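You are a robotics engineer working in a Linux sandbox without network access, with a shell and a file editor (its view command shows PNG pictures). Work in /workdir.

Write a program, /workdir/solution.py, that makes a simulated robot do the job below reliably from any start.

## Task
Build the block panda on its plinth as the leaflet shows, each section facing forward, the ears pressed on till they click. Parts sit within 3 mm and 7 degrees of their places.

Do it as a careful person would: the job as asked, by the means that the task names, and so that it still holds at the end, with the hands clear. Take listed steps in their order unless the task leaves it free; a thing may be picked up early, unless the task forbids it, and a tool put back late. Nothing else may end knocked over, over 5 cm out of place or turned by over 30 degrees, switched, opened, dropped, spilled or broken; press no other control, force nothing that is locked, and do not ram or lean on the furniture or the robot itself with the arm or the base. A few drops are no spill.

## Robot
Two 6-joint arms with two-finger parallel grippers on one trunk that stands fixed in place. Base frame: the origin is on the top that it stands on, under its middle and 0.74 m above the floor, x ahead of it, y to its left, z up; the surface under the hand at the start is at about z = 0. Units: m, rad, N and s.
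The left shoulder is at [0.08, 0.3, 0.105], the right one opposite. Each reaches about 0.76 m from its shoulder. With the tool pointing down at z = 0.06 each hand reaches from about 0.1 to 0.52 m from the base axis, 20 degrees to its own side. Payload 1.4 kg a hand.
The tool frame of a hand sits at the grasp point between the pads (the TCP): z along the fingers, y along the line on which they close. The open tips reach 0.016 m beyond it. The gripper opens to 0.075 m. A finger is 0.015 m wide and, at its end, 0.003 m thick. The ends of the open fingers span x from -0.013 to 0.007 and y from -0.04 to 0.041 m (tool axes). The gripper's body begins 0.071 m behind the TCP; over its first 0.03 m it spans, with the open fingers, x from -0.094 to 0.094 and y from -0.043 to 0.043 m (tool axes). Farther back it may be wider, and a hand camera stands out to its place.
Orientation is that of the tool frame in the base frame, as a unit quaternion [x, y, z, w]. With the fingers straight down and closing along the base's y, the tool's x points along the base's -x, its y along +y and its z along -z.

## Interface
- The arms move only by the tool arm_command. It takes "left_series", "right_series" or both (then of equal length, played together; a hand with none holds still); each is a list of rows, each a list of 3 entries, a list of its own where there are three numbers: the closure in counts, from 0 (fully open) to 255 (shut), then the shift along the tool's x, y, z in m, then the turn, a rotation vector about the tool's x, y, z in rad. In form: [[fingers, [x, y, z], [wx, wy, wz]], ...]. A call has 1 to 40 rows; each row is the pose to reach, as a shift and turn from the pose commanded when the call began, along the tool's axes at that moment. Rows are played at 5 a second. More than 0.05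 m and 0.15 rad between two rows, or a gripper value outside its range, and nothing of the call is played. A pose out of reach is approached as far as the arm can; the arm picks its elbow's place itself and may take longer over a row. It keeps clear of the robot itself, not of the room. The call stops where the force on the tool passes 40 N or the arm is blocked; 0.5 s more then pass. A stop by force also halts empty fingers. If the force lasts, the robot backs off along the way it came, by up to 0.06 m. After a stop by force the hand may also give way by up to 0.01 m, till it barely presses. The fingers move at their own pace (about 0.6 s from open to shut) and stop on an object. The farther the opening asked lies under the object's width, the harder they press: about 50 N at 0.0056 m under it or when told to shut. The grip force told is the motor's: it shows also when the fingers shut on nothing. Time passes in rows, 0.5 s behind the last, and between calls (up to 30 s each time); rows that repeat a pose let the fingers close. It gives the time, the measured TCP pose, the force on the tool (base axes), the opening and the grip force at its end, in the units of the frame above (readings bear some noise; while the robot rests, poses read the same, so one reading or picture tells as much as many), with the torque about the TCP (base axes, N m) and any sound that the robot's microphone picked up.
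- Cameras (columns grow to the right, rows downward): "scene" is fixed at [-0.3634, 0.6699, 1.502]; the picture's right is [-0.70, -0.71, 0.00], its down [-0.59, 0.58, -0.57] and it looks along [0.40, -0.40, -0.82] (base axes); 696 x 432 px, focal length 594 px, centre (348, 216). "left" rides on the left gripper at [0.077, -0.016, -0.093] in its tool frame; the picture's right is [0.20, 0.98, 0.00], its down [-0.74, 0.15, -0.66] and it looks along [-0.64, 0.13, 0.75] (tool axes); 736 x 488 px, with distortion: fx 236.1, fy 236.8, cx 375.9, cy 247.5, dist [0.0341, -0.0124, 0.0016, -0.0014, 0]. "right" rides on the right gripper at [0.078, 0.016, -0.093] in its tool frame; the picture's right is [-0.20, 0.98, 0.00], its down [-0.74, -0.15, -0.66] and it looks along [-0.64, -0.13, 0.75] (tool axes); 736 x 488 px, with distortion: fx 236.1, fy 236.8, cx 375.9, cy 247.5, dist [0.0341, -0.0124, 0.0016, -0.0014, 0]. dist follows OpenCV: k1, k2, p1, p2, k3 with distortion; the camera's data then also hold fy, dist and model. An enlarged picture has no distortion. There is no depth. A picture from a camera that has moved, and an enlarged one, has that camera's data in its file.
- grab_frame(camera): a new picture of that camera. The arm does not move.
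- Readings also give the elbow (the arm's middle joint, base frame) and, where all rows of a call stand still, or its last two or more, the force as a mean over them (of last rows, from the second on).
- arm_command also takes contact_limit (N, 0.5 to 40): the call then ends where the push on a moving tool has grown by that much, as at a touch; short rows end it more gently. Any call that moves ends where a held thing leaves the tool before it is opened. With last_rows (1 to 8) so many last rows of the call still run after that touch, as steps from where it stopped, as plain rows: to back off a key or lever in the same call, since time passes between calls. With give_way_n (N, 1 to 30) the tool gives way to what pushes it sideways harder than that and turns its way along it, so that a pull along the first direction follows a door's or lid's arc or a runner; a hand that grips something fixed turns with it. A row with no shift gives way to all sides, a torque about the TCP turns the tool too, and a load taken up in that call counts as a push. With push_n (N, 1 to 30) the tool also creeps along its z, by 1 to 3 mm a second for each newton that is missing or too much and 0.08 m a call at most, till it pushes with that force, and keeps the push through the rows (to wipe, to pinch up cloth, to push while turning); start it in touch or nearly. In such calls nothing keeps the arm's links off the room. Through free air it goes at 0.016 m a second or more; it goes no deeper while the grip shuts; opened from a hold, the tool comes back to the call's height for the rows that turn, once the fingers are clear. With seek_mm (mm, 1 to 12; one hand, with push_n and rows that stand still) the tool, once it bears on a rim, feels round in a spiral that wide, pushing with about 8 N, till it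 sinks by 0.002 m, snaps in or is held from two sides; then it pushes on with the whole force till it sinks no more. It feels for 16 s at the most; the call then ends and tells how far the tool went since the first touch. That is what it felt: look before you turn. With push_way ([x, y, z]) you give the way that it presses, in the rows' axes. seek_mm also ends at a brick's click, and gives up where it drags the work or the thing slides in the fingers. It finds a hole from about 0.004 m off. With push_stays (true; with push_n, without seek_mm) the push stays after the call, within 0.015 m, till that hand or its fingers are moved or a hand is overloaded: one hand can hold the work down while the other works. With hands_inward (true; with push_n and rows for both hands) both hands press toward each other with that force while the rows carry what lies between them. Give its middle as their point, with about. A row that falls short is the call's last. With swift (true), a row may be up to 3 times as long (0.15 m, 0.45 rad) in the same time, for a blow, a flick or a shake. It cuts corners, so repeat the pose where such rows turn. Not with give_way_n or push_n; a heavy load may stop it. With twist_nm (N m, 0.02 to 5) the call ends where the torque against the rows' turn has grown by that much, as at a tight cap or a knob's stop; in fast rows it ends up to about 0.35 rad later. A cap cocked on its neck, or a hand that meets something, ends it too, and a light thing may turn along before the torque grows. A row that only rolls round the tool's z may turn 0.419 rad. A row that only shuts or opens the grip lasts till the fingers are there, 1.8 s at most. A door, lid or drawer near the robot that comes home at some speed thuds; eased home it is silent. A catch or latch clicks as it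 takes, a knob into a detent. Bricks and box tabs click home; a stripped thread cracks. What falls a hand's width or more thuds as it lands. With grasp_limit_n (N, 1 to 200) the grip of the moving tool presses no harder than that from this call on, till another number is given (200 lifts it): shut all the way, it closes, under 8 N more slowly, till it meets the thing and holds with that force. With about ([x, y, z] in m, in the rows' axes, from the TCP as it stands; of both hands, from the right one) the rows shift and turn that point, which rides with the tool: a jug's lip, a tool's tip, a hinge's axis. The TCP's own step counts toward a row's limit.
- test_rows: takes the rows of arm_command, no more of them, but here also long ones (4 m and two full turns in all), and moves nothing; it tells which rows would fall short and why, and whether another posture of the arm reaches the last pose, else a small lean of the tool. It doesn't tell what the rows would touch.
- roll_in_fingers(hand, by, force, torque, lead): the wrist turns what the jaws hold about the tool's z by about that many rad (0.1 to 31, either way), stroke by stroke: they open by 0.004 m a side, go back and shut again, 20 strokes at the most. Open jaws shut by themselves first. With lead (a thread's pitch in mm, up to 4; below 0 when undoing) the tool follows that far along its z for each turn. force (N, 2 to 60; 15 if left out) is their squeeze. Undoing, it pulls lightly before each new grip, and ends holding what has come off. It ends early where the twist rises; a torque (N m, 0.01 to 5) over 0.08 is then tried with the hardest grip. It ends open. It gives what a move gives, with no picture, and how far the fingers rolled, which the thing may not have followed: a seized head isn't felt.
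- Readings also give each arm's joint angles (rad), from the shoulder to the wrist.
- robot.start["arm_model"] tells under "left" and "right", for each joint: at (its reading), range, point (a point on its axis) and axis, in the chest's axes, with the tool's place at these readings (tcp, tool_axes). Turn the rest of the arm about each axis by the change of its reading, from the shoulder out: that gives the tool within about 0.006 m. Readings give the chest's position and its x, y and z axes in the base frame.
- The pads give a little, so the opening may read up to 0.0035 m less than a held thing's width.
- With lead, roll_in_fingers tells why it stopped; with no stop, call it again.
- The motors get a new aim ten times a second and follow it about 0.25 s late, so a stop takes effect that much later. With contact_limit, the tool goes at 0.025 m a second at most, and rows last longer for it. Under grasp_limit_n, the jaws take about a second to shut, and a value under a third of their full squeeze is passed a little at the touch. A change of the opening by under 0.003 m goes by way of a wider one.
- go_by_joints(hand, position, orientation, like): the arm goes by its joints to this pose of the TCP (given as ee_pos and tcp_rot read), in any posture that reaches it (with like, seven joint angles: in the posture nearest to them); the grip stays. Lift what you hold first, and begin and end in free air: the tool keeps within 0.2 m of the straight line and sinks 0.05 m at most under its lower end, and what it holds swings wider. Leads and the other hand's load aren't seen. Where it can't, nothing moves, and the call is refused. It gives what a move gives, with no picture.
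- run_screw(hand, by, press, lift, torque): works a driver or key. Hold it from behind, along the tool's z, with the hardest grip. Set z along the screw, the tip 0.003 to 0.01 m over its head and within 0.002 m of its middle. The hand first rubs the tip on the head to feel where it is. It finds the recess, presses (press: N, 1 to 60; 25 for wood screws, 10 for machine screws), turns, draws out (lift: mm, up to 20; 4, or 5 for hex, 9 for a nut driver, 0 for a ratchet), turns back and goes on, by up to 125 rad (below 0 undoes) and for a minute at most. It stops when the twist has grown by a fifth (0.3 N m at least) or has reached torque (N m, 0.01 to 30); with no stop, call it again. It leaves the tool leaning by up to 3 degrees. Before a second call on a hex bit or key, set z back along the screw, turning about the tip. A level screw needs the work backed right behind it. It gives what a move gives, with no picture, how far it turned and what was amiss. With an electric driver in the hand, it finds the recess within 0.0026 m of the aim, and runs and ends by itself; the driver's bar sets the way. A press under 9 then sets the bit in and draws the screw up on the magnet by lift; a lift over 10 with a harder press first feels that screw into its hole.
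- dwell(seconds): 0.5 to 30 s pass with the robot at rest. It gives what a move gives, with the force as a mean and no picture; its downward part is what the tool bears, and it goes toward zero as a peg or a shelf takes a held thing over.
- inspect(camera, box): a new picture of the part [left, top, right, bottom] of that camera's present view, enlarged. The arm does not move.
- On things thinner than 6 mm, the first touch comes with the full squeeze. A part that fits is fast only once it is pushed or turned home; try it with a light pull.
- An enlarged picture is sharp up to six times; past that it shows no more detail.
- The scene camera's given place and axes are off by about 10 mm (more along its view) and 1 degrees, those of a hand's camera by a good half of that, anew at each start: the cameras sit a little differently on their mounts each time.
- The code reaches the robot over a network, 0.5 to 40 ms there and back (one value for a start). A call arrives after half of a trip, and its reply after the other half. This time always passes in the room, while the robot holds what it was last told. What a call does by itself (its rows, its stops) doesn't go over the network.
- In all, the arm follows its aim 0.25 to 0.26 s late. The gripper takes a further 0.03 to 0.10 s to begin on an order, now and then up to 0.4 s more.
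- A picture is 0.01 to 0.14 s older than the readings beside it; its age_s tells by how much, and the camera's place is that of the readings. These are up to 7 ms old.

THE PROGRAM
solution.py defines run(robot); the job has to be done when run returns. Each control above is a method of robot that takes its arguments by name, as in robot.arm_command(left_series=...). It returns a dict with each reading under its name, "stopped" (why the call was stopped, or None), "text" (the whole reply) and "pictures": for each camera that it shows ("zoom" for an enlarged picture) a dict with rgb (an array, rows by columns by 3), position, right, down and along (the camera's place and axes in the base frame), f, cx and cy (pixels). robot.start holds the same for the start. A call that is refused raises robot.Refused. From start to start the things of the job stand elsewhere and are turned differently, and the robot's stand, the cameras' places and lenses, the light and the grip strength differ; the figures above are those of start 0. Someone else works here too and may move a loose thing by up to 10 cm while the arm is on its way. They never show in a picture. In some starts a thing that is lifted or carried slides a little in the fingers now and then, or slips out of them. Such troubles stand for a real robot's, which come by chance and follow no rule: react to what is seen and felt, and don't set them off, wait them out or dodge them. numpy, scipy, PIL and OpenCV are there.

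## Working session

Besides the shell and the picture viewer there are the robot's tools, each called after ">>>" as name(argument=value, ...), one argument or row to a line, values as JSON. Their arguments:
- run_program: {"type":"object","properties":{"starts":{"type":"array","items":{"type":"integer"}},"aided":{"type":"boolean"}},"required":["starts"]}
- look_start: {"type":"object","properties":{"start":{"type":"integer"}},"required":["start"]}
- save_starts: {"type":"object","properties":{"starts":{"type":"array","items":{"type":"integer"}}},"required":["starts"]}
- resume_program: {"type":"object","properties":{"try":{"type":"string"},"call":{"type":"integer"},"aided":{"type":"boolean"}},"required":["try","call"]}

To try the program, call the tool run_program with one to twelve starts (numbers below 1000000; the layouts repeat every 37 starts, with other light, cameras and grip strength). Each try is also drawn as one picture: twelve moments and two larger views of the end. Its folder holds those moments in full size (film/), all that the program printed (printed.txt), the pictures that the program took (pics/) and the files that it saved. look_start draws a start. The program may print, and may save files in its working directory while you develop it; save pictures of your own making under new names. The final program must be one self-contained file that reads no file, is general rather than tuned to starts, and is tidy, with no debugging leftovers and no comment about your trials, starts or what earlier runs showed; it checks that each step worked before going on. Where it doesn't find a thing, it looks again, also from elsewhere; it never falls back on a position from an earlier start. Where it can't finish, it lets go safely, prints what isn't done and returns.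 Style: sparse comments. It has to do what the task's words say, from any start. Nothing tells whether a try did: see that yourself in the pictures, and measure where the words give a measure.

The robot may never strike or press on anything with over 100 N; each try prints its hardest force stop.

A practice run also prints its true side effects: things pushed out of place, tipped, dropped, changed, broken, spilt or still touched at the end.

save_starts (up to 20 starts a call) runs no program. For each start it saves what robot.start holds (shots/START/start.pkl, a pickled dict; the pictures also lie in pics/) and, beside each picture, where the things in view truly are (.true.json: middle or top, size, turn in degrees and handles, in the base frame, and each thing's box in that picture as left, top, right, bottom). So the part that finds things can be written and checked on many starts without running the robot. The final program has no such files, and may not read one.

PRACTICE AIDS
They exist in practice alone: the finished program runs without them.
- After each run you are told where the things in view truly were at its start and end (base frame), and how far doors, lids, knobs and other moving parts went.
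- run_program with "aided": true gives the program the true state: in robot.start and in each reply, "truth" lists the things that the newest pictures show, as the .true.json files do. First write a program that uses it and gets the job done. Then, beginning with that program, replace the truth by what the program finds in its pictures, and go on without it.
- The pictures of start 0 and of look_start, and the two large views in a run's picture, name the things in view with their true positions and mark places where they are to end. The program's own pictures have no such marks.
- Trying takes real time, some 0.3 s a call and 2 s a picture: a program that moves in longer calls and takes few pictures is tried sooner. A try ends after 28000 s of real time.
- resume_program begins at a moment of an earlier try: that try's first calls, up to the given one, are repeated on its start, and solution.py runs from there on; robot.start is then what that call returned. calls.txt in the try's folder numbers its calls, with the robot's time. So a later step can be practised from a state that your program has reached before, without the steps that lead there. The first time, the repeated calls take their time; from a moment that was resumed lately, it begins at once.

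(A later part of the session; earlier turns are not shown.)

```bash
cd /workdir; cat src/h_sight.py
```

```text
# ---------------------------------------------------------------- finding things

KIT = collections.Counter(s.kind for s in STEPS)
KINDS_OF = {WHITE: ('hip', 'belly', 'snout', 'eyes', 'head'), BLACK: ('arm', 'leg', 'foot', 'shoulder', 'ear'),
            RED: ('scarf',), BROWN: ('plinth',)}
TIPPED = [turn(0, np.pi / 2), turn(0, -np.pi / 2), turn(1, np.pi / 2), turn(1, -np.pi / 2), turn(0, np.pi)]
LEANING = [turn(axis, angle * DEG) for axis in (0, 1) for angle in (-18, 18)]
PIXEL = .35 * MM
SURE = 900
CELLS = GRID[2::4, 2::4].reshape(-1, 3)
Guess = collections.namedtuple('Guess', 'score kind rigid match')


def around(point, radius):
    return point + radius * AROUND


def slid(view, gain, shape, pose, reach):
    """The score and pose of the part where it fits best, moved level by so much at most."""
    middle = apply(pose, shape.middle)
    pixels = reach * view.K[0, 0] / norm(middle - view.pose[:3, 3])
    score, uv = slide(view, gain, [(shape, pose)], int(pixels) + 1)
    return score, frame(view.on_level(view.project(middle) + uv, middle[2]) - middle) @ pose


def alike(a, b):
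    """Whether two guesses mean the same."""
    D = inv(a.rigid.pose) @ b.rigid.pose
    ways = [D, D @ HALF_TURN] if a.kind in SYMMETRIC else [D]
    return a.kind == b.kind and any(norm(rotvec(W)) < 25 * DEG for W in ways)


def guesses(view, point, reach, kinds, ways, level, others, belief):
    """What lies at that point and how, the likeliest first."""
    small = view.scaled(.25)
    gain, trials = gains(small, others), []
    for kind, way in itertools.product(kinds, ways):
        shape = SHAPES[kind]
        rest = shift(z=level) @ lying(shape, way)
        spot = view.on_level(view.project(point), apply(rest, shape.middle)[2]) * [1, 1, 0]
        yaws = np.arange(0, 180 if kind in SYMMETRIC else 360, 12) * DEG
        ring = [slid(small, gain, shape, frame(spot) @ turn(2, yaw) @ rest, reach) for yaw in yaws]
        trials += [(score, kind, pose) for k, (score, pose) in enumerate(ring)
                   if score > 0 and score >= max(ring[(k + n) % len(ring)][0] for n in (-2, -1, 1, 2))]
    trials.sort(key=lambda t: -t[0])
    out = []
    for score, kind, pose in trials[:10]:
        if score > .8 * trials[0][0]:
            rigid = Rigid(pose, [(SHAPES[kind], HERE)], belief)
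            align(view, [rigid], others, COARSE + MIDDLE)
            m = match(view.scaled(.5), rigid.placed(), others)
            out.append(Guess(m.gain - m.misfit, kind, rigid, m))
    return sorted(out, key=lambda g: -g.score)


def outline_fit(frames, poses, inside, outside, evidence):
    """The pose at which the evidence is high at the points inside and low at those outside."""
    points, signs = np.r_[inside, outside], np.r_[np.ones(len(inside)) / len(inside), -np.ones(len(outside)) / len(outside)]
    score = 0
    for view in frames:
        field = cv2.copyMakeBorder(evidence(classify(view.rgb)) * view.valid, 1, 1, 1, 1, cv2.BORDER_CONSTANT)
        u, v = np.moveaxis(np.clip(view.project(apply(poses, points)) + 1.5, 0, np.add(view.size, 1)).astype(int), -1, 0)
        score = score + field[v, u] @ signs
    return poses[np.argmax(score)]


def viewpoints(arm, targets, rng):
    """Postures in which the camera looks down on one of the targets, with the hand well above the table."""
    n = 6000
    targets = rng.choice(targets, n)
    rays = rng.uniform([-.7, -.62, 1], [.7, -.45, 1], (n, 3))
    spots = apply(arm.mount, rays * (rng.uniform(.2, .36, n) / norm(rays))[:, None])
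    M = np.tile(HERE, (n, 1, 1))
    angles = rng.uniform([-np.pi, -.75, -.5], [np.pi, .45, .5], (n, 3))
    M[:, :3, :3] = Rotation.from_euler('ZYX', angles).as_matrix() @ DOWN[:3, :3]
    M[:, :3, 3] = targets - (M[:, :3, :3] @ spots[..., None])[..., 0]
    Q = joints_for(arm.hand, M)
    return Q[(arm.slack(Q) > 10 * DEG) & (M[:, 2, 3] > HEADROOM + 5 * MM) & (M[:, 0, 3] > -.03)][:300]


class Sight:
    """Looks around with the hand cameras and keeps the room up to date."""

    def __init__(self, room, arms, planner):
        self.room, self.arms, self.planner = room, arms, planner
        self.sightings, self.frames, self.puzzles, self.learning = [], [], [], True
        self.wanted, self.breadth = np.ones(len(CELLS)), .56

    def in_zone(self, points):
        """Whether the points lie over the part of the table that is searched."""
        x, y = np.moveaxis(points[..., :2] - ([.345, .05] if self.room.mat is None else self.room.mat[:2, 3]), -1, 0)
        return (points[..., 0] > -.075) & (x < MAT_TO_WALL - .025) & (abs(y) < self.breadth)

    def travel(self, arm, goal, load=None, without=()):
        """Takes the arm there; unless it is going to its rest, the other arm does so first."""
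        if goal is not PARKED and abs(arm.other.q - PARKED).max() > .2:
            self.travel(arm.other, PARKED)
        points = self.planner.route(arm, goal, max(arm.gap, arm.opening()), load, without)
        if points is None:
            raise Trouble(f'the {arm.hand} arm finds no free way')
        if arm.play(arm.eased(points)):
            raise Trouble(f'the {arm.hand} arm was stopped on its way')

    def quality(self, arm, Q, points):
        """How well each of the points shows from each of these postures; and the directions to the camera."""
        cameras = np.array([arm.tool(q) @ arm.mount for q in Q], np.float32)
        back = cameras[:, None, :3, 3] - np.float32(points)
        X = -back @ cameras[:, :3, :3]
        distance = norm(X)
        x, y = (X[..., k] / np.maximum(X[..., 2], 1e-3) for k in (0, 1))
        inside = (abs(x) < 1.1) & (y > -.92) & (y < -.26)
        back /= distance[..., None]
        return inside * np.clip((.45 - distance) / .15, 0, 1) * np.clip((back[..., 2] - .5) / .15, 0, 1), back

    def visit(self, targets, worth, arms=None, points=()):
        """Goes to the viewpoint of most worth that is free and has these points in open view; tells which arm went."""
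        options = []
        for arm in arms or self.arms:
            Q = viewpoints(arm, targets, self.planner.rng)
            if len(Q):
                way = norm(Q - arm.q)
                value = worth(arm, Q) * (way > .5) / (1 + .05 * way + .25 * (abs(arm.other.q - PARKED).max() > .2))
                options += [(v, arm, q) for v, q in zip(value, Q) if v > 0]
        S = self.room.obstacles()

        def free(arm, q):
            eye = (arm.tool(q) @ arm.mount)[:3, 3]
            lines = [balls(p + np.outer(np.linspace(.2, 1, 20), eye - p), 0) for p in points]
            return (self.in_zone(arm.tool(q)[:3, 3]) and arm.clear(q, WIDEST, np.r_[S, arm.other.outline(PARKED)]) > .025
                    and all(clearance(B, S) > .004 for B in lines))

        ranked = (option[1:] for option in sorted(options, key=lambda o: -o[0]) if free(*option[1:]))
        for arm, q in itertools.islice(ranked, 3):
            with contextlib.suppress(Trouble):
                arm.open_to(WIDEST)
                self.travel(arm, q)
                return arm
        return None

    def look_at(self, points, facing=None, arms=None, open_view=True):
        """Brings a camera to where it sees all these points, if need be from before or behind along that axis."""
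        def worth(arm, Q):
            quality, back = self.quality(arm, Q, points)
            square = 1 if facing is None else np.minimum(abs(back[:, 0] @ facing), .65) ** 2
            return quality.min(1) * square * self.planner.rng.uniform(.8, 1, len(Q))
        return self.visit(points[:1], worth, arms, points[:open_view])

    def picture(self, arm, points=None):
        """A picture with all but the open table masked."""
        view = arm.hide_hand(arm.shoot(points))
        S = STAND[1:] + arm.other.outline() + arm.outline()[:2]
        if self.room.leaflet is not None:
            S += leaflet_solids(self.room.leaflet)
        view.valid *= ~view.cover(widened(S, 2 * MM)) & self.in_zone(view.on_level(view.pixels(), 0))
        return view

    def neighbours(self, view, without=()):
        """The known bodies that may show in the view."""
        def shows(t):
            distance = norm(t.middle() - view.pose[:3, 3])
            reach = 1.5 * (t.shape.radius + PEG_HEIGHT) * view.K[0, 0] / distance
            return (abs(view.project(t.middle()) - np.divide(view.size, 2)) < np.divide(view.size, 2) + reach).all()
        return [t.body() for t in self.room.things if t not in without and shows(t)]

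    def level_of(self, thing):
        """How high an upright thing's base should be, and the doubt about that in mm."""
        if self.room.mat is None or thing is self.room.plinth:
            return MAT_SIZE[2] - thing.shape.lo[2], 3 if self.room.mat is None else .7
        levels = [self.room.level(p) for p in apply(thing.pose, corners(thing.shape.lo - .008, thing.shape.hi + .008))]
        return np.mean(levels) - thing.shape.lo[2], .7 if np.ptp(levels) == 0 else 6

    def learn(self, arm, thing, rigid, camera):
        thing.pose = rigid.pose
        if self.learning:
            self.sightings.append(sighting(arm, thing, rigid, camera))

    def settle(self, view=None, arm=None):
        if self.learning:
            self.sightings = [s for s in self.sightings if s.thing in self.room.things]
            calibrate(self.arms, self.sightings, self.level_of)
        if view:
            view.pose = arm.camera()

    def blobs(self, view):
        """Patches of the parts' colours that nothing known explains: point, radius, colour, and whether they show whole."""
        p = classify(smooth(view.rgb, .7))
        ground = view.on_level(view.pixels(), .015)
        size = norm(ground - view.pose[:3, 3]) / view.K[0, 0]
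        d = Drawing(view, self.neighbours(view), False)
        drawn = ~np.isin(d.colour[d.group], (OTHER,) if self.learning else (OTHER, BROWN))[d.face]
        free = (view.valid > .9) & (cv2.distanceTransform(np.uint8(~drawn), cv2.DIST_L2, 3) * size > 4 * MM) & (size < 2.2 * MM)
        inside = cv2.distanceTransform(np.uint8(np.pad(view.valid > .9, 1)), cv2.DIST_L2, 3)[1:-1, 1:-1] * size
        out = []
        for colour in KINDS_OF:
            evidence = p[..., colour] + p[..., GREY] / 2 * (colour <= BLACK)
            depth = cv2.distanceTransform(np.uint8((smooth(evidence, 1.5) > .5) & free), cv2.DIST_L2, 3) * size
            count, label = cv2.connectedComponents(np.uint8(depth > 3.5 * MM))
            for k in (label == n for n in range(1, count)):
                if depth[k].max() > 7 * MM:
                    points = ground[k]
                    centre = points[np.argmin(norm(points - points.mean(0)) - depth[k])]
                    out.append((centre, norm(points - centre).max() + 4 * MM, colour, (inside[k] > 8 * MM).mean() > .9, k.sum()))
        return [b[:4] for b in sorted(out, key=lambda b: -b[4])]

    def identify(self, arm, point, radius, kinds, without=(), belief=spread([15, 15, 5], [2, 2, 15])):
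        """Enlarges the spot and tells what lies there, with its lead over the next best guess."""
        radius = min(radius, max(SHAPES[k].radius for k in kinds)) + .03
        view = self.picture(arm, around(point, radius)).facing(point, radius, PIXEL * max(1, radius / .1))
        others, level = self.neighbours(view, without), self.room.level(point)
        found = guesses(view, point, radius / 2, kinds, [HERE], level, others, belief)
        for ways, enough in [(TIPPED, 1 if 'foot' in kinds else .36), (LEANING, .27)] * ('plinth' not in kinds):
            if not found or found[0].match.edges < enough:
                found += guesses(view, point, radius / 2, kinds, ways, level, others, spread([15, 15, 6], [10, 10, 15]))
                found.sort(key=lambda g: -g.score)
        if not found or found[0].match.colour < .8:
            return None, 0
        align(view, [found[0].rigid], others, FINE)
        return found[0], min([found[0].score - g.score for g in found if not alike(g, found[0])], default=np.inf)

    def find_plinth(self, arm, view):
        """Finds the plinth with little trust in the arm's own geometry."""
        patch = next((b for b in self.blobs(view) if b[2] == BROWN and b[1] > .07), None)
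        best, lead = self.identify(arm, patch[0], 1, ['plinth'], belief=spread(30, [6, 6, 15])) if patch else (None, 0)
        if not best or best.match.seen < .5 or lead < 500 or best.rigid.pose[2, 2] < .9:
            return False
        self.learn(arm, self.room.plinth, best.rigid, arm.camera())
        calibrate(self.arms, self.sightings, self.level_of)
        return True

    def get_bearings(self):
        """Finds the cameras' mounts, the plinth, the arms' zero offsets, the mat and the leaflet."""
        room = self.room
        room.plinth = Thing('plinth', shift(.35, .05, .025))
        room.plinth.step = 0
        for arm in self.arms:
            arm.gains = colour_cast(arm.shoot().rgb)
            tips, found = [], 0
            for n in range(12):
                spot = room.plinth.middle() + self.planner.rng.uniform(-.03, .03, 3) * [1, 6, 0] * (n > 3 and not found)
                if found >= 3 or not self.look_at(np.r_[[spot], spot + AROUND * [.06, .06, 0]], arms=[arm]):
                    continue
                if len(tips) < 3:
                    tips.append(arm.shoot(apply(arm.tool(), corners((-.03, -.055, -.03), (.02, .055, .03)))))
                    if len(tips) == 3:
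                        arm.find_mount(tips)
                found += self.find_plinth(arm, self.overview(arm))
            if not found:
                raise Trouble('the plinth is not to be seen')
        room.things.append(room.plinth)
        self.find_furniture()

    def overview(self, arm):
        view = self.picture(arm)
        if self.learning:
            self.frames.append((arm, arm.reading, view))
        return view

    def find_furniture(self):
        """Fits the mat and the leaflet to the pictures taken so far."""
        for arm, reading, view in self.frames:
            view.pose = arm.camera(reading)
        views = [view.scaled(.5) for *_, view in self.frames]
        edge = skin([*-MAT_SIZE[:2] / 2, 0], [*MAT_SIZE[:2] / 2, .02], .02)
        out = np.sign(edge) * np.isclose(abs(edge), MAT_SIZE / 2) * [1, 1, 0]
        edge, out = edge[out.any(1)] * [1, 1, 0] + [0, 0, MAT_SIZE[2]], out[out.any(1)]
        mat = self.room.plinth.middle() * [1, 1, 0]
        for reach, band in ((.12, .03), (.02, .008)):
            poses = np.array([frame(mat + [x, y, 0]) for x in spaced(-reach, reach, reach / 8) for y in spaced(-reach, reach, reach / 8)])
            self.room.mat = outline_fit(views, poses, np.concatenate([edge - out * band * k for k in (.2, .6, 1)]),
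                                        np.concatenate([edge + out * band * k for k in (.2, .6, 1)]),
                                        lambda p: p[..., MAT] - p[..., WOOD] - p[..., BROWN])
            mat = self.room.mat[:3, 3]
        w = LEAFLET_WIDTH / 2
        face = [[0, s * y, z] for s in (1, -1) for y in spaced(w - .055, w + .055, .01) for z in (.02, .05, .08)]
        face = apply(turn(1, LEAFLET_LEAN), face + [[0, y, z] for y in spaced(.01 - w, w - .01, .02) for z in (.008, .02)])
        floor = [[x, y, 0] for y in spaced(-w, w, .02) for x in (-.008, -.02)]
        poses = np.array([frame(mat + [x, y, 0]) for x in spaced(.165, .24, .005) for y in spaced(-.15, .15, .005)])
        self.room.leaflet = outline_fit(views, poses, face[abs(face[:, 1]) < w], np.r_[face[abs(face[:, 1]) > w], floor],
                                        lambda p: .5 - p[..., MAT] - p[..., WOOD])

    def note_floor(self, arm, view):
        """Marks where the ground shows bare, and what need not be looked at again."""
        p = classify(smooth(view.rgb, .7))
        drawn = Drawing(view, self.neighbours(view), False).face > 0
        bare = (p[..., MAT] + p[..., WOOD] > .5) * view.valid
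        points = GRID.reshape(-1, 3) + [0, 0, MAT_SIZE[2] / 2]
        near = norm(points - view.pose[:3, 3]) < .4
        u, v = np.clip(view.project(points) + 1.5, 0, np.add(view.size, 1)).astype(int).T
        self.room.floor += (np.pad(bare, 1)[v, u] * near).reshape(self.room.floor.shape)
        seen = np.pad(bare + drawn * .3, 1)[v, u].reshape(self.room.floor.shape)[2::4, 2::4].ravel() * near.reshape(self.room.floor.shape)[2::4, 2::4].ravel()
        self.wanted *= (1 - .9 * seen.clip(0, 1)) * (1 - .4 * self.quality(arm, [arm.q], CELLS)[0][0])

    def recheck(self, arm, view):
        """Fits the loose things that should show in a whole picture, and forgets those that are gone."""
        for thing in list(self.room.things if self.learning else self.room.loose()):
            u, v = view.project(thing.middle()).astype(int)
            distance = norm(thing.middle() - view.pose[:3, 3])
            if not (0 <= u < view.size[0] and 0 <= v < view.size[1] and view.valid[v, u] and distance < .36):
                continue
            near = view.facing(thing.middle(), thing.shape.radius + .02, max(2 * PIXEL, thing.shape.radius / 100))
            others = self.neighbours(near, [thing])
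            if match(near.scaled(.5), [thing.body()], others).seen < .85:
                continue
            rigid = Rigid(thing.pose, [(thing.shape, HERE)], spread([5, 5, 3], [2, 2, 4]))
            align(near, [rigid], others, [(.5, 2, False, True, 1), (.5, 1.5, True, False, 2), (1, 1.5, True, False, 2), (1, 1, True, False, 2)])
            m = match(near.scaled(.5), rigid.placed(), others)
            if m.colour > .8 and m.edges > .2:
                if self.learning or apart(rigid.pose, thing.pose) > 6 * MM:
                    self.learn(arm, thing, rigid, view.pose)
            elif m.colour < .8 and m.edges < .2 and thing.step is None:
                self.forget(thing)

    def forget(self, thing):
        self.room.things.remove(thing)
        self.suspect(thing.middle())

    def suspect(self, point):
        """Has the search begin around there."""
        self.wanted += 10 * np.exp(-(norm(CELLS - point * [1, 1, 0]) / .12) ** 2)
        self.puzzles = [p for p in self.puzzles if norm((p - point)[:2]) > .15]

    def missing(self):
        return KIT - collections.Counter(t.kind for t in self.room.things + self.room.held)

    def admit(self, arm, guess, lead):
        """Enters a part into the room, in the stead of any that was thought to lie there."""
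        thing = Thing(guess.kind, guess.rigid.pose)
        thing.lead = lead
        self.room.things = [t for t in self.room.things if t.step is not None or not thing.overlaps(t)] + [thing]
        self.learn(arm, thing, guess.rigid, arm.camera())
        return thing

    def scan(self, arm):
        """Takes in what the camera shows from where it is."""
        view = self.overview(arm)
        self.recheck(arm, view)
        self.settle(view, arm)
        self.note_floor(arm, view)
        tried = []
        for _ in range(12):
            patch = next((b for b in self.blobs(view) if b[2] != BROWN and all(norm(b[0] - p) > .02 for p in tried)), None)
            if patch is None:
                break
            point, radius, colour, whole = patch
            tried.append(point)
            failures = sum(norm(p - point) < .04 for p in self.puzzles)
            kinds = [k for k in KINDS_OF[colour] if KIT[k] > sum(t.kind == k for t in self.room.built().values())]
            if not kinds or failures > 2 and not set(kinds) & set(self.missing()):
                continue
            best, lead = self.identify(arm, point, radius, kinds) if whole else (None, 0)
            if best and best.match.seen > .8 and best.match.edges > .25:
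                self.admit(arm, best, lead)
                self.settle(view, arm)
            else:
                hopeless = whole and (not best or best.match.edges < .1)
                self.wanted += (norm(CELLS - point * [1, 1, 0]) < .03) * (.5 if hopeless else 3) / (1 + failures) ** 3
                self.puzzles.append(point)

    def second_look(self, thing):
        """Looks at a doubtful part from its front or back."""
        thing.looks += 1
        arm = self.look_at(np.r_[[thing.middle()], around(thing.middle(), thing.shape.radius * .7)], thing.pose[:3, 1])
        if arm:
            colour = next(c for c in KINDS_OF if thing.kind in KINDS_OF[c])
            best, lead = self.identify(arm, thing.middle(), thing.shape.radius, KINDS_OF[colour], [thing])
            if not best or best.match.edges < .12:
                self.forget(thing)
            elif best.match.seen > .8 and best.match.edges > .25:
                same = alike(best, Guess(0, thing.kind, thing, None))
                if same or lead > thing.lead / 2:
                    self.room.things.remove(thing)
                    self.admit(arm, best, lead + thing.lead * same).looks = thing.looks
            self.scan(arm)

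    def search(self, enough, views=40):
        """Looks around till that holds and no part is in doubt; tells whether it holds."""
        for n in range(views):
            count = collections.Counter(t.kind for t in self.room.things)
            doubtful = [t for t in self.room.loose() if t.looks < 3 and (t.lead < SURE or count[t.kind] > KIT[t.kind])]
            if doubtful and (enough() or sum(count.values()) >= len(STEPS)):
                self.second_look(min(doubtful, key=lambda t: (t.looks, t.lead)))
            elif enough():
                return True
            else:
                if n % 20 == 19:
                    self.breadth = min(self.breadth + .1, .76)
                    self.wanted += self.likelihood()
                self.explore(self.wanted)
        return enough()

    def find_fallen(self, kind, point):
        """Looks whether a part that fell from there lies on what is built, and has the search begin below."""
        self.suspect(point)
        tops = [apply(t.pose, UP * (t.shape.hi[2] + .012)) for n, t in self.room.built().items() if n]
        for top in sorted(tops, key=lambda top: norm(top - point)):
            if kind in self.missing() and norm((top - point)[:2]) < .08 and self.room.level(top + UP) < top[2]:
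                arm = self.look_at(np.r_[[top], around(top, .03)])
                best, lead = self.identify(arm, top, 1, [kind]) if arm else (None, 0)
                if best and best.match.seen > .8 and best.match.edges > .25:
                    self.admit(arm, best, lead)

    def likelihood(self):
        """How likely a part is in each cell of the table."""
        away = abs(CELLS - self.room.mat[:3, 3] + [.045, 0, 0])
        behind = (abs(apply(inv(self.room.leaflet), CELLS)[:, :2] - [.2, 0]) < [.2, LEAFLET_WIDTH / 2]).all(1)
        return np.exp(-(away[:, 0] / .36) ** 4 - (away[:, 1] / self.breadth) ** 6) * ~behind + 1e-4

    def explore(self, wanted, arms=None):
        """Takes the view that shows the most of what is wanted."""
        wanted = wanted * self.in_zone(CELLS)
        targets = self.planner.rng.choice(CELLS, 500, p=wanted / wanted.sum())
        arm = self.visit(targets, lambda arm, Q: self.quality(arm, Q, targets)[0].mean(1), arms)
        if arm:
            self.scan(arm)

    def survey(self):
        self.get_bearings()
        self.wanted = self.likelihood()
        for arm in np.repeat(self.arms[::-1], 3):
            self.explore(self.wanted * (1.1 + SIDE[arm.hand] * np.tanh(CELLS[:, 1] / .1)), [arm])
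        self.search(lambda: not self.missing())
        self.find_furniture()
        self.settle()
        self.learning, self.frames = False, []

    def fit_stack(self, view, n, belief, others, starts):
        """Fits the plinth with all that is built on it, given a belief about the place of step n."""
        built, pivot, back = self.room.built().values(), self.room.place(n), inv(STEPS[n].place)
        stack = Rigid(pivot, [(t.shape, back @ STEPS[t.step].place) for t in built], belief)
        m = refit(view, stack, others + self.neighbours(view, built), starts, .18)
        way = offset(pivot, stack.pose)
        if m.edges < .11 or way @ belief @ way > 64:
            raise Lost('the plinth is not where it was')
        self.room.move_stack(stack.pose @ back)
        return m

    def find_stack(self):
        """Looks at the plinth from some way off, and searches for it if it has been moved."""
        plinth = self.room.plinth
        for n in range(6):
            spot = plinth.middle() + self.planner.rng.uniform(-.08, .08, 3) * [1, 1, 0] * (n > 1)
            arm = self.look_at(np.r_[[spot], spot + AROUND * [.06, .06, 0]], open_view=False)
            if not arm:
                continue
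            view = self.picture(arm)
            small, old = view.scaled(.5), plinth.pose
            gain = gains(small)
            moved_to = max((slid(small, gain, plinth.shape, old @ turn(2, a), .12) for a in np.arange(-40, 41, 4) * DEG),
                           key=lambda s: s[0])[1]
            for pose in (old, moved_to):
                self.room.move_stack(pose)
                try:
                    if self.fit_stack(view, 0, spread([8, 8, 3], [1, 1, 4]), [], level_starts(8 * MM)).edges > .18:
                        return self.scan(arm)
                except Lost:
                    pass
            self.room.move_stack(old)
        raise Trouble('the plinth is not to be seen')
```

```bash
cd /workdir; cat src/d_vision.py
```

```text
# ---------------------------------------------------------------- pictures

AROUND = np.array([unit(d) for d in itertools.product((-1, 0, 1), repeat=3) if any(d)])


class View:
    """A pinhole picture; pose takes camera axes to the base frame."""

    def __init__(self, rgb, K, pose, valid=None):
        self.rgb, self.K, self.pose = rgb, K, pose
        self.size = rgb.shape[1::-1]
        self.valid = np.ones(rgb.shape[:2], np.float32) if valid is None else valid

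    def project(self, P):
        X = apply(inv(self.pose), P) @ self.K.T
        return X[..., :2] / np.maximum(X[..., 2:], 1e-3)

    def pixels(self):
        return np.moveaxis(np.indices(self.valid.shape)[::-1], 0, -1)

    def rays(self, uv):
        uv = np.asarray(uv, float)
        return np.concatenate([uv, np.ones_like(uv[..., :1])], -1) @ (self.pose[:3, :3] @ np.linalg.inv(self.K)).T

    def on_level(self, uv, z):
        d, eye = self.rays(uv), self.pose[:3, 3]
        return eye + d * ((z - eye[2]) / np.minimum(d[..., 2:], -1e-3))

    def warped(self, R, K, size):
        H = K @ R.T @ self.pose[:3, :3] @ np.linalg.inv(self.K)
        rgb = self.rgb
        if K[0, 0] < .7 * self.K[0, 0]:
            rgb = cv2.GaussianBlur(rgb, (0, 0), .45 * self.K[0, 0] / K[0, 0])
        rgb = cv2.warpPerspective(rgb, H, size, flags=cv2.INTER_LINEAR, borderMode=cv2.BORDER_REPLICATE)
        return View(rgb, K, frame(self.pose[:3, 3], R), cv2.warpPerspective(self.valid, H, size))

    def facing(self, point, radius, pixel):
        """The picture as a camera aimed at the point would see it, with a pixel of that size there."""
        z = point - self.pose[:3, 3]
        f = norm(z) / pixel
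        z = unit(z)
        x = unit(np.cross(self.pose[:3, 1], z))
        n = int(radius / pixel)
        return self.warped(np.c_[x, np.cross(z, x), z], np.array([[f, 0, n], [0, f, n], [0, 0, 1]]), (2 * n + 1,) * 2)

    def cover(self, S):
        """The pixels on which these solids show."""
        mask = np.zeros(self.valid.shape, np.uint8)
        for s in S:
            P = skin(-s[12:15], s[12:15], max(.03, s[12:15].max() / 6)) @ s[:9].reshape(3, 3).T + s[9:12]
            P = (P[:, None] + s[15] * AROUND).reshape(-1, 3)
            P = P[(P - self.pose[:3, 3]) @ self.pose[:3, 2] > .015]
            if len(P):
                cv2.fillConvexPoly(mask, cv2.convexHull(np.clip(self.project(P), -9e3, 9e3).astype(np.int32)), 1)
        return mask > 0

    def scaled(self, k):
        K = np.array([[k, 0, (k - 1) / 2], [0, k, (k - 1) / 2], [0, 0, 1]]) @ self.K
        return self.warped(self.pose[:3, :3], K, tuple(int(n * k) for n in self.size))


class Drawing:
    """Bodies, given as (shape, pose), as the view would show them; face 0 is the background."""

    def __init__(self, view, bodies, fine, over=1):
        K = np.array([[over, 0, (over - 1) / 2], [0, over, (over - 1) / 2], [0, 0, 1]]) @ view.K
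        size = np.array(view.size) * over
        self.face = np.zeros(size[::-1], np.int32)
        eye, to_camera = view.pose[:3, 3], inv(view.pose)
        planes, body, group, colour, kind = [[[0, 0, 1e-3]]], [[-1]], [[0]], [[OTHER]], [[0]]
        faces = groups = 1
        for b in far_to_near(bodies, eye):
            shape, pose = bodies[b]
            m, e, M = shape.detail[fine], apply(inv(pose), eye), to_camera @ pose
            reach = ((m['quads'][:, 0] - e) * m['normal']).sum(1)
            front = np.flatnonzero(reach < -1e-5)
            X = apply(M, m['quads'][front]) @ K.T
            uv = np.clip(X[..., :2] / np.maximum(X[..., 2:], 1e-3), -2e4, 2e4)
            keep = (X[..., 2].min(1) > 4 * MM) & (uv.max(1) > 0).all(1) & (uv.min(1) < size).all(1)
            front, uv = front[keep], uv[keep]
            away = m['anchor'][front] - e
            order = np.lexsort((norm(m['quads'][front].mean(1)[:, :2] - e[:2]), np.round(abs(away[:, 2]), 6),
                                np.round(norm(away[:, :2]), 6)))[::-1]
            front = front[order]
            for n, quad in enumerate(np.round(uv[order] * 16).astype(np.int32), faces):
                cv2.fillConvexPoly(self.face, quad, n, cv2.LINE_8, 4)
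            planes.append(m['normal'][front] @ M[:3, :3].T @ np.linalg.inv(view.K) / reach[front, None])
            body.append(np.full(len(front), b))
            group.append(m['group'][front] + groups)
            colour.append(m['colour'])
            kind.append(m['kind'])
            faces, groups = faces + len(front), groups + len(m['colour'])
        self.planes, self.body, self.group, self.colour, self.kind = map(
            np.concatenate, (planes, body, group, colour, kind))


def far_to_near(bodies, eye):
    """An order of drawing, from the plane that parts each two bodies best."""
    n = len(bodies)
    hides = np.zeros((n, n), bool)
    if n > 1:
        points = np.array([apply(M, corners(s.lo, s.hi)) for s, M in bodies])
        aim = points.mean(1) - eye
        wide = np.array([s.radius + PEG_HEIGHT for s, _ in bodies]) / norm(aim)
        aim /= norm(aim)[:, None]
        near = np.arccos(np.clip(aim @ aim.T, -1, 1)) < wide[:, None] + wide
        for a, b in zip(*np.nonzero(np.triu(near, 1))):
            axes = np.c_[bodies[a][1][:3, :3], bodies[b][1][:3, :3]]
            axes = np.c_[axes, -axes]
            end, start = (points[a] @ axes).max(0), (points[b] @ axes).min(0)
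            k = np.argmax(start - end)
            if eye @ axes[:, k] > (start[k] + end[k]) / 2:
                hides[b, a] = True
            else:
                hides[a, b] = True
    order, left = [], list(range(n))
    while left:
        order.append(min(left, key=lambda i: hides[i, left].sum()))
        left.remove(order[-1])
    return order


OPPONENT = np.array([[.33, .34, .33], [1., -1., 0.], [.35, .35, -.7]], np.float32)


def smooth(image, sigma):
    return cv2.GaussianBlur(image, (0, 0), sigma)


def grown(mask, radius):
    disc = cv2.getStructuringElement(cv2.MORPH_ELLIPSE, (2 * int(round(radius)) + 1,) * 2)
    return cv2.dilate(mask.astype(np.uint8), disc) > 0


def local_colours(image, group, weight, count, tile):
    """For each tile and group of faces, the mean colour which that group has around the tile."""
    h, w = group.shape
    ny, nx = h // tile + 1, w // tile + 1
    index = ((np.arange(h) // tile)[:, None] * nx + np.arange(w) // tile) * count + group
    sums = np.stack([np.bincount(index.ravel(), (weight * c).ravel(), ny * nx * count)
                     for c in (*cv2.split(image), 1)], -1).astype(np.float32).reshape(ny, nx, count * 4)
    total = 0
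    for sigma, share in ((.8, 1), (2.5, 3e-3), (30, 1e-5)):
        A, B = [np.exp(-.5 * ((np.arange(n)[:, None] - np.arange(n)) / sigma) ** 2).astype(np.float32) for n in (ny, nx)]
        total = total + share * (B @ (A @ sums.reshape(ny, -1)).reshape(sums.shape))
    total = total.reshape(-1, 4)
    return total[:, :3] / (total[:, 3:] + 1e-12), index - group


class Template:
    """The drawn edges of each moving set of bodies, coloured from the picture itself."""

    def __init__(self, view, bodies, sets, blur, fine, by_class=False):
        over = 2
        d = Drawing(view, bodies, fine, over)
        face = d.face[::over, ::over]
        group = d.group[face]
        disc = cv2.getStructuringElement(cv2.MORPH_ELLIPSE, (2 * int(1.3 * blur + .5) + 1,) * 2)
        small = group.astype(np.uint16)
        edge = cv2.dilate(small, disc) != cv2.erode(small, disc)
        if by_class:
            image = classify(view.rgb) @ CLASS_FEATURES
            table = CLASS_FEATURES[d.colour]
            drawn = table[d.group][d.face]
        else:
            image = view.rgb.astype(np.float32) @ OPPONENT.T
            used, index = np.unique(d.group, return_inverse=True)
            weight = view.valid * np.where(edge, .03, 1).astype(np.float32)
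            table, base = local_colours(image, index[face], weight, len(used), max(12, int(5 * blur)))
            drawn = table[np.repeat(np.repeat(base, over, 0), over, 1) + index[d.face]]
        drawn = smooth(cv2.resize(drawn, view.size, interpolation=cv2.INTER_AREA), np.hypot(blur, .7))
        self.image = smooth(image, blur)
        self.noise = smooth(((self.image - drawn) ** 2).sum(2), 2 * blur + 2)
        self.drawn, self.body = drawn, d.body[face]

        # An edge moves with the nearest surface beside it.
        v, u = np.nonzero(edge & (smooth(view.valid, blur + 1) > .97))
        step = max(1, int(blur))
        keep = (u + 3 * v) % (step * step) == 0
        u, v = u[keep], v[keep]
        r = len(disc) // 2
        around = np.array([(0, 0)] + [(round(r * np.cos(a)), round(r * np.sin(a))) for a in np.arange(8) * np.pi / 4])
        uu, vv = np.clip(u + around[:, :1], 0, view.size[0] - 1), np.clip(v + around[:, 1:], 0, view.size[1] - 1)
        faces = face[vv, uu]
        plane = d.planes[faces]
        nearness = plane[..., 0] * uu + plane[..., 1] * vv + plane[..., 2]
        best = nearness.argmax(0), np.arange(len(u))
        owner = d.body[faces[best]]
        points = view.pose[:3, 3] + view.rays(np.c_[u, v]) / nearness[best][:, None]
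        slope = np.stack([cv2.Sobel(drawn, cv2.CV_32F, 1 - k, k, scale=1 / 8)[v, u] for k in (0, 1)], -1)
        self.view, self.parts = view, []
        for members in sets:
            k = np.isin(owner, members)
            self.parts.append((points[k], drawn[v[k], u[k]], slope[k], self.noise[v[k], u[k]]))
        self.share = step * step / (4 * np.pi * (blur ** 2 + 2))
        self.floor = (.15 if by_class else 3.) ** 2

    def equations(self, n, motion, pivot):
        """Normal equations for a further nudge of set n, which has made that motion since it was drawn."""
        points, drawn, slope, noise = self.parts[n]
        if len(points) < 10:
            return np.zeros((6, 6)), np.zeros(6)
        view, points = self.view, apply(motion, points)
        uv = view.project(points).astype(np.float32)
        error = sample(self.image, uv) - drawn
        weight = self.share / (self.floor + .7 * noise + .3 * (error ** 2).sum(1))
        depth = (points - view.pose[:3, 3]) @ view.pose[:3, 2]
        P = view.K @ view.pose[:3, :3].T
        J = (P[:2] - uv[:, :, None] * P[2]) / depth[:, None, None]
        J = slope @ np.concatenate([J, np.cross((points - pivot)[:, None], J)], 2)
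        J, weight = J.reshape(-1, 6), np.repeat(weight, 3)
        return (J.T * weight) @ J, -(J.T * weight) @ error.ravel()


def sample(image, uv):
    n = len(uv)
    grid = np.resize(uv, (n // 512 + 1, 512, 2))
    return cv2.remap(image, grid, None, cv2.INTER_LINEAR, borderMode=cv2.BORDER_REPLICATE).reshape(-1, 3)[:n]


# Colour class, weight, then the means, spreads and correlations of (brightness, red over green, green over blue).
COLOUR_MODEL = np.array([
    [WHITE, .27, 4.43, .025, .141, .33, .040, .031, .12, -.35, .02],
    [WHITE, .72, 5.25, .033, .082, .24, .020, .029, -.31, -.54, .38],
    [BLACK, .41, 3.03, -.260, .255, .36, .107, .088, .10, -.06, -.71],
    [BLACK, .14, 3.46, .106, .259, .40, .065, .085, -.15, -.30, .66],
    [BLACK, .45, 4.00, -.014, .072, .34, .033, .027, .38, -.11, -.12],
    [RED, .12, 3.60, 1.07, .325, .33, .268, .071, .02, -.29, -.16],
    [RED, .18, 4.50, .923, .118, .29, .235, .035, -.70, -.53, .60],
    [YELLOW, .10, 4.37, .303, 1.54, .38, .045, .514, -.62, -.40, .60],
    [GREY, .15, 4.55, .048, .070, .35, .043, .036, -.30, -.40, .63],
    [BROWN, .15, 3.81, .130, .418, .42, .135, .093, .08, -.40, .49],
    [BROWN, .85, 4.50, .296, .351, .22, .037, .062, .09, .12, .78],
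    [MAT, .03, 3.91, -.249, .299, .24, .032, .029, .18, -.05, -.28],
    [MAT, 1.95, 4.50, -.291, .305, .25, .023, .020, -.20, .11, -.47],
    [WOOD, 1.95, 5.02, .129, .258, .23, .017, .026, -.20, -.29, .22],
    [WOOD, .05, 5.42, .051, .221, .14, .039, .038, -.50, -.04, .23],
    [OTHER, .3, 4.8, 0, .2, 1.2, .8, .8, 0, 0, 0]])
CLASS_FEATURES = np.array([[1, 0, 0], [0, 1, 0], [0, 0, 1], [.3, -.5, .5], [.6, .4, 0], [0, 0, -1],
                           [0, 0, 0], [0, 0, 0], [0, 0, 0]], np.float32)
# Which classes a face of each colour may show as, what with glare and reflections.
LOOKS_LIKE = np.array([[1, .08, 0, 0, .8, 0, 0, 0, .1], [.2, 1, 0, 0, .8, .05, 0, 0, .1], [.05, .05, 1, 0, .05, .1, 0, 0, .5],
                       [.05, 0, 0, 1, .05, .2, 0, .1, .5], [1, .6, .1, 0, 1, .05, 0, 0, .1], [.05, .1, 0, 0, .1, 1, 0, .05, .1]],
                      np.float32)


def colour_features(rgb):
    r, g, b = cv2.split(np.log(rgb.astype(np.float32) + 8))
    return np.stack([(r + g + b) / 3, r - g, g - b], -1)


def quadratic_terms(x):
    return np.concatenate([x, x * x, x * np.roll(x, 1, -1), np.ones_like(x[..., :1])], -1)


def colour_weights():
    rows = []
    for _, weight, *mean, s0, s1, s2, r01, r02, r12 in COLOUR_MODEL:
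        A = np.linalg.inv(np.outer([s0, s1, s2], [s0, s1, s2]) * [[1, r01, r02], [r01, 1, r12], [r02, r12, 1]])
        rows.append([*A @ mean, *-np.diag(A) / 2, -A[0, 2], -A[0, 1], -A[1, 2],
                     np.log(weight * np.linalg.det(A) ** .5) - mean @ A @ mean / 2])
    return np.float32(rows).T, np.eye(9, dtype=np.float32)[COLOUR_MODEL[:, 0].astype(int)]


COLOUR_WEIGHTS, COLOUR_CLASS = colour_weights()


def classify(rgb):
    """For each pixel, how likely each colour class is."""
    x = quadratic_terms(colour_features(rgb).reshape(-1, 3))
    p = np.exp(np.maximum(x @ COLOUR_WEIGHTS, -40)) @ COLOUR_CLASS
    return (p / p.sum(1, keepdims=True)).reshape(*rgb.shape[:2], 9)


def colour_cast(rgb):
    """The gains that give the mat and the table top their usual hues."""
    x = colour_features(smooth(rgb, 1)).reshape(-1, 3)
    shifts = [np.zeros((1, 3))]
    for usual, within in (((4.5, -.291, .305), (.5, .09, .15)), ((5.05, .129, .258), (.4, .06, .1))):
        shifts.append((x - usual)[(abs(x - usual) < within).all(1)])
    _, red, blue = np.median(np.concatenate(shifts), 0)
    return np.exp([-red, 0, blue])


def spread(shift_mm, turn_deg):
    """The information matrix of a pose known to within these amounts."""
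    return np.diag(1 / np.r_[np.broadcast_to(shift_mm, 3) * MM, np.broadcast_to(turn_deg, 3) * DEG] ** 2)


class Rigid:
    """Bodies that move as one, with a belief about their common pose."""

    def __init__(self, pose, bodies, belief):
        self.pose = self.expected = pose
        self.bodies, self.belief = bodies, belief
        self.seen = np.zeros((6, 6))

    def placed(self):
        return [(shape, self.pose @ M) for shape, M in self.bodies]


def apart(A, B):
    d = offset(A, B)
    return norm(d[:3]) + .03 * norm(d[3:])


def align(view, rigids, fixed, stages):
    """Moves the rigids till their drawing fits the picture. A stage is (scale, blur, fine, by class, most rounds)."""
    ends = np.cumsum([len(r.bodies) for r in rigids])
    sets = [range(e - len(r.bodies), e) for r, e in zip(rigids, ends)]
    for scale, blur, fine, by_class, rounds in stages:
        scaled = view if scale == 1 else view.scaled(scale)
        for _ in range(rounds):
            drawn = [r.pose for r in rigids]
            template = Template(scaled, [b for r in rigids for b in r.placed()] + fixed, sets, blur, fine, by_class)
            for n, r in enumerate(rigids):
                for _ in range(6):
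                    r.seen, pull = template.equations(n, r.pose @ inv(drawn[n]), r.pose[:3, 3])
                    step = np.linalg.solve(r.seen + r.belief, pull - r.belief @ offset(r.expected, r.pose))
                    r.pose = nudge(r.pose, step)
                    if norm(step[:3]) + .05 * norm(step[3:]) < .03 * MM:
                        break
            if all(apart(r.pose, pose) < .15 * MM * blur / scale for r, pose in zip(rigids, drawn)):
                break


COARSE = [(.25, 2, False, True, 1), (.25, 1.5, False, False, 1)]
ROUGH = [(.25, 1, False, False, 3)]
MIDDLE = [(.5, 1.5, True, False, 2), (.5, 1, True, False, 3)]
FINE = [(1, 1.5, True, False, 2), (1, 1, True, False, 3)]


def gains(view, others=()):
    """For each pixel and paint, the evidence that it shows that paint rather than bare ground or one of the others."""
    p = classify(smooth(view.rgb, .6))
    paint = p @ LOOKS_LIKE.T
    ground = p[..., MAT] + p[..., WOOD]
    if others:
        d = Drawing(view, others, False)
        colour = d.colour[d.group[d.face]]
        for c in np.unique(colour[colour <= BROWN]):
            ground = np.where(grown(colour == c, 1), np.maximum(ground, paint[..., c] * .3), ground)
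    return np.log((paint + .08) / (ground[..., None] + .08)) * view.valid[..., None]


def slide(view, gain, bodies, reach):
    """The best score of the drawn bodies within so many pixels of their place, and the shift that has it."""
    d = Drawing(view, bodies, False)
    colour = d.colour[d.group[d.face]]
    x, y, w, h = cv2.boundingRect((colour <= BROWN).astype(np.uint8))
    if not w:
        return -np.inf, np.zeros(2)
    score = 0
    for c in np.unique(colour[colour <= BROWN]):
        field = cv2.copyMakeBorder(gain[..., c], *[reach] * 4, cv2.BORDER_CONSTANT)[y:y + h + 2 * reach, x:x + w + 2 * reach]
        score = score + cv2.matchTemplate(field, np.float32(colour[y:y + h, x:x + w] == c), cv2.TM_CCORR)
    u = np.arange(-reach, reach + 1)
    _, best, _, at = cv2.minMaxLoc(np.float32(score - .02 * np.hypot(u, u[:, None])))
    return best, np.array(at) - reach


Match = collections.namedtuple('Match', 'seen colour edges gain misfit')


def match(view, bodies, others=()):
    """How much of the bodies shows, how well their colours and edges agree with the picture, and two sums for comparing."""
    t = Template(view, [*bodies, *others], [], 1., True)
    alone, shown = Drawing(view, bodies, False), (t.body >= 0) & (t.body < len(bodies))
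    inside = shown * view.valid
    paint = np.minimum(alone.colour[alone.group[alone.face]], BROWN)
    gain = np.take_along_axis(gains(view, others), paint[..., None], 2)[..., 0]

    def energy(image):
        return sum((cv2.Sobel(image, cv2.CV_32F, 1 - k, k, scale=1 / 8) ** 2).sum(2) for k in (0, 1))
    whole, left = (np.log1p(energy(image) / 2) * (smooth(view.valid, 2) > .97) for image in (t.image, t.image - t.drawn))
    near = grown(shown, 4)
    return Match(inside.sum() / ((alone.face > 0).sum() + 1), ((gain > 0) * inside).sum() / (inside.sum() + 1),
                 1 - left[near].sum() / (whole[near].sum() + 1), (gain * inside).sum(), left.sum())


def level_starts(*reaches):
    return [np.r_[np.cos(a), np.sin(a), 0, 0, 0, 0] * reach for reach in reaches for a in np.arange(6) * np.pi / 3]


def refit(view, rigid, others, starts, good=.22):
    """Aligns the rigid in two ways and, unless they agree on a good fit, from further starts; tells how well it fits."""
    def fit_of(trial):
        return match(view.scaled(.5), trial.placed(), others)

    def cost(trial):
        way = offset(rigid.pose, trial.pose)
        return match(view, trial.placed(), others).misfit + 60 * np.sqrt(way @ rigid.belief @ way)

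    fits, reached, still = [], [], np.zeros(6)
    for n, (d, stages) in enumerate([(still, []), (still, COARSE + ROUGH), *[(d, ROUGH) for d in starts]]):
        trial = Rigid(rigid.pose, rigid.bodies, rigid.belief)
        trial.pose = nudge(rigid.pose, d)
        align(view, [trial], others, stages + MIDDLE)
        if all(apart(trial.pose, pose) > 1 * MM for pose in reached):
            reached.append(trial.pose)
            align(view, [trial], others, FINE)
            fits += [trial] * all(apart(trial.pose, other.pose) > 1.2 * MM for other in fits)
        if n == 1 and len(fits) == 1 and fit_of(fits[0]).edges > good:
            break
    best = min(fits, key=cost) if len(fits) > 1 else fits[0]
    rigid.pose, rigid.seen = best.pose, best.seen
    return fit_of(best)
```

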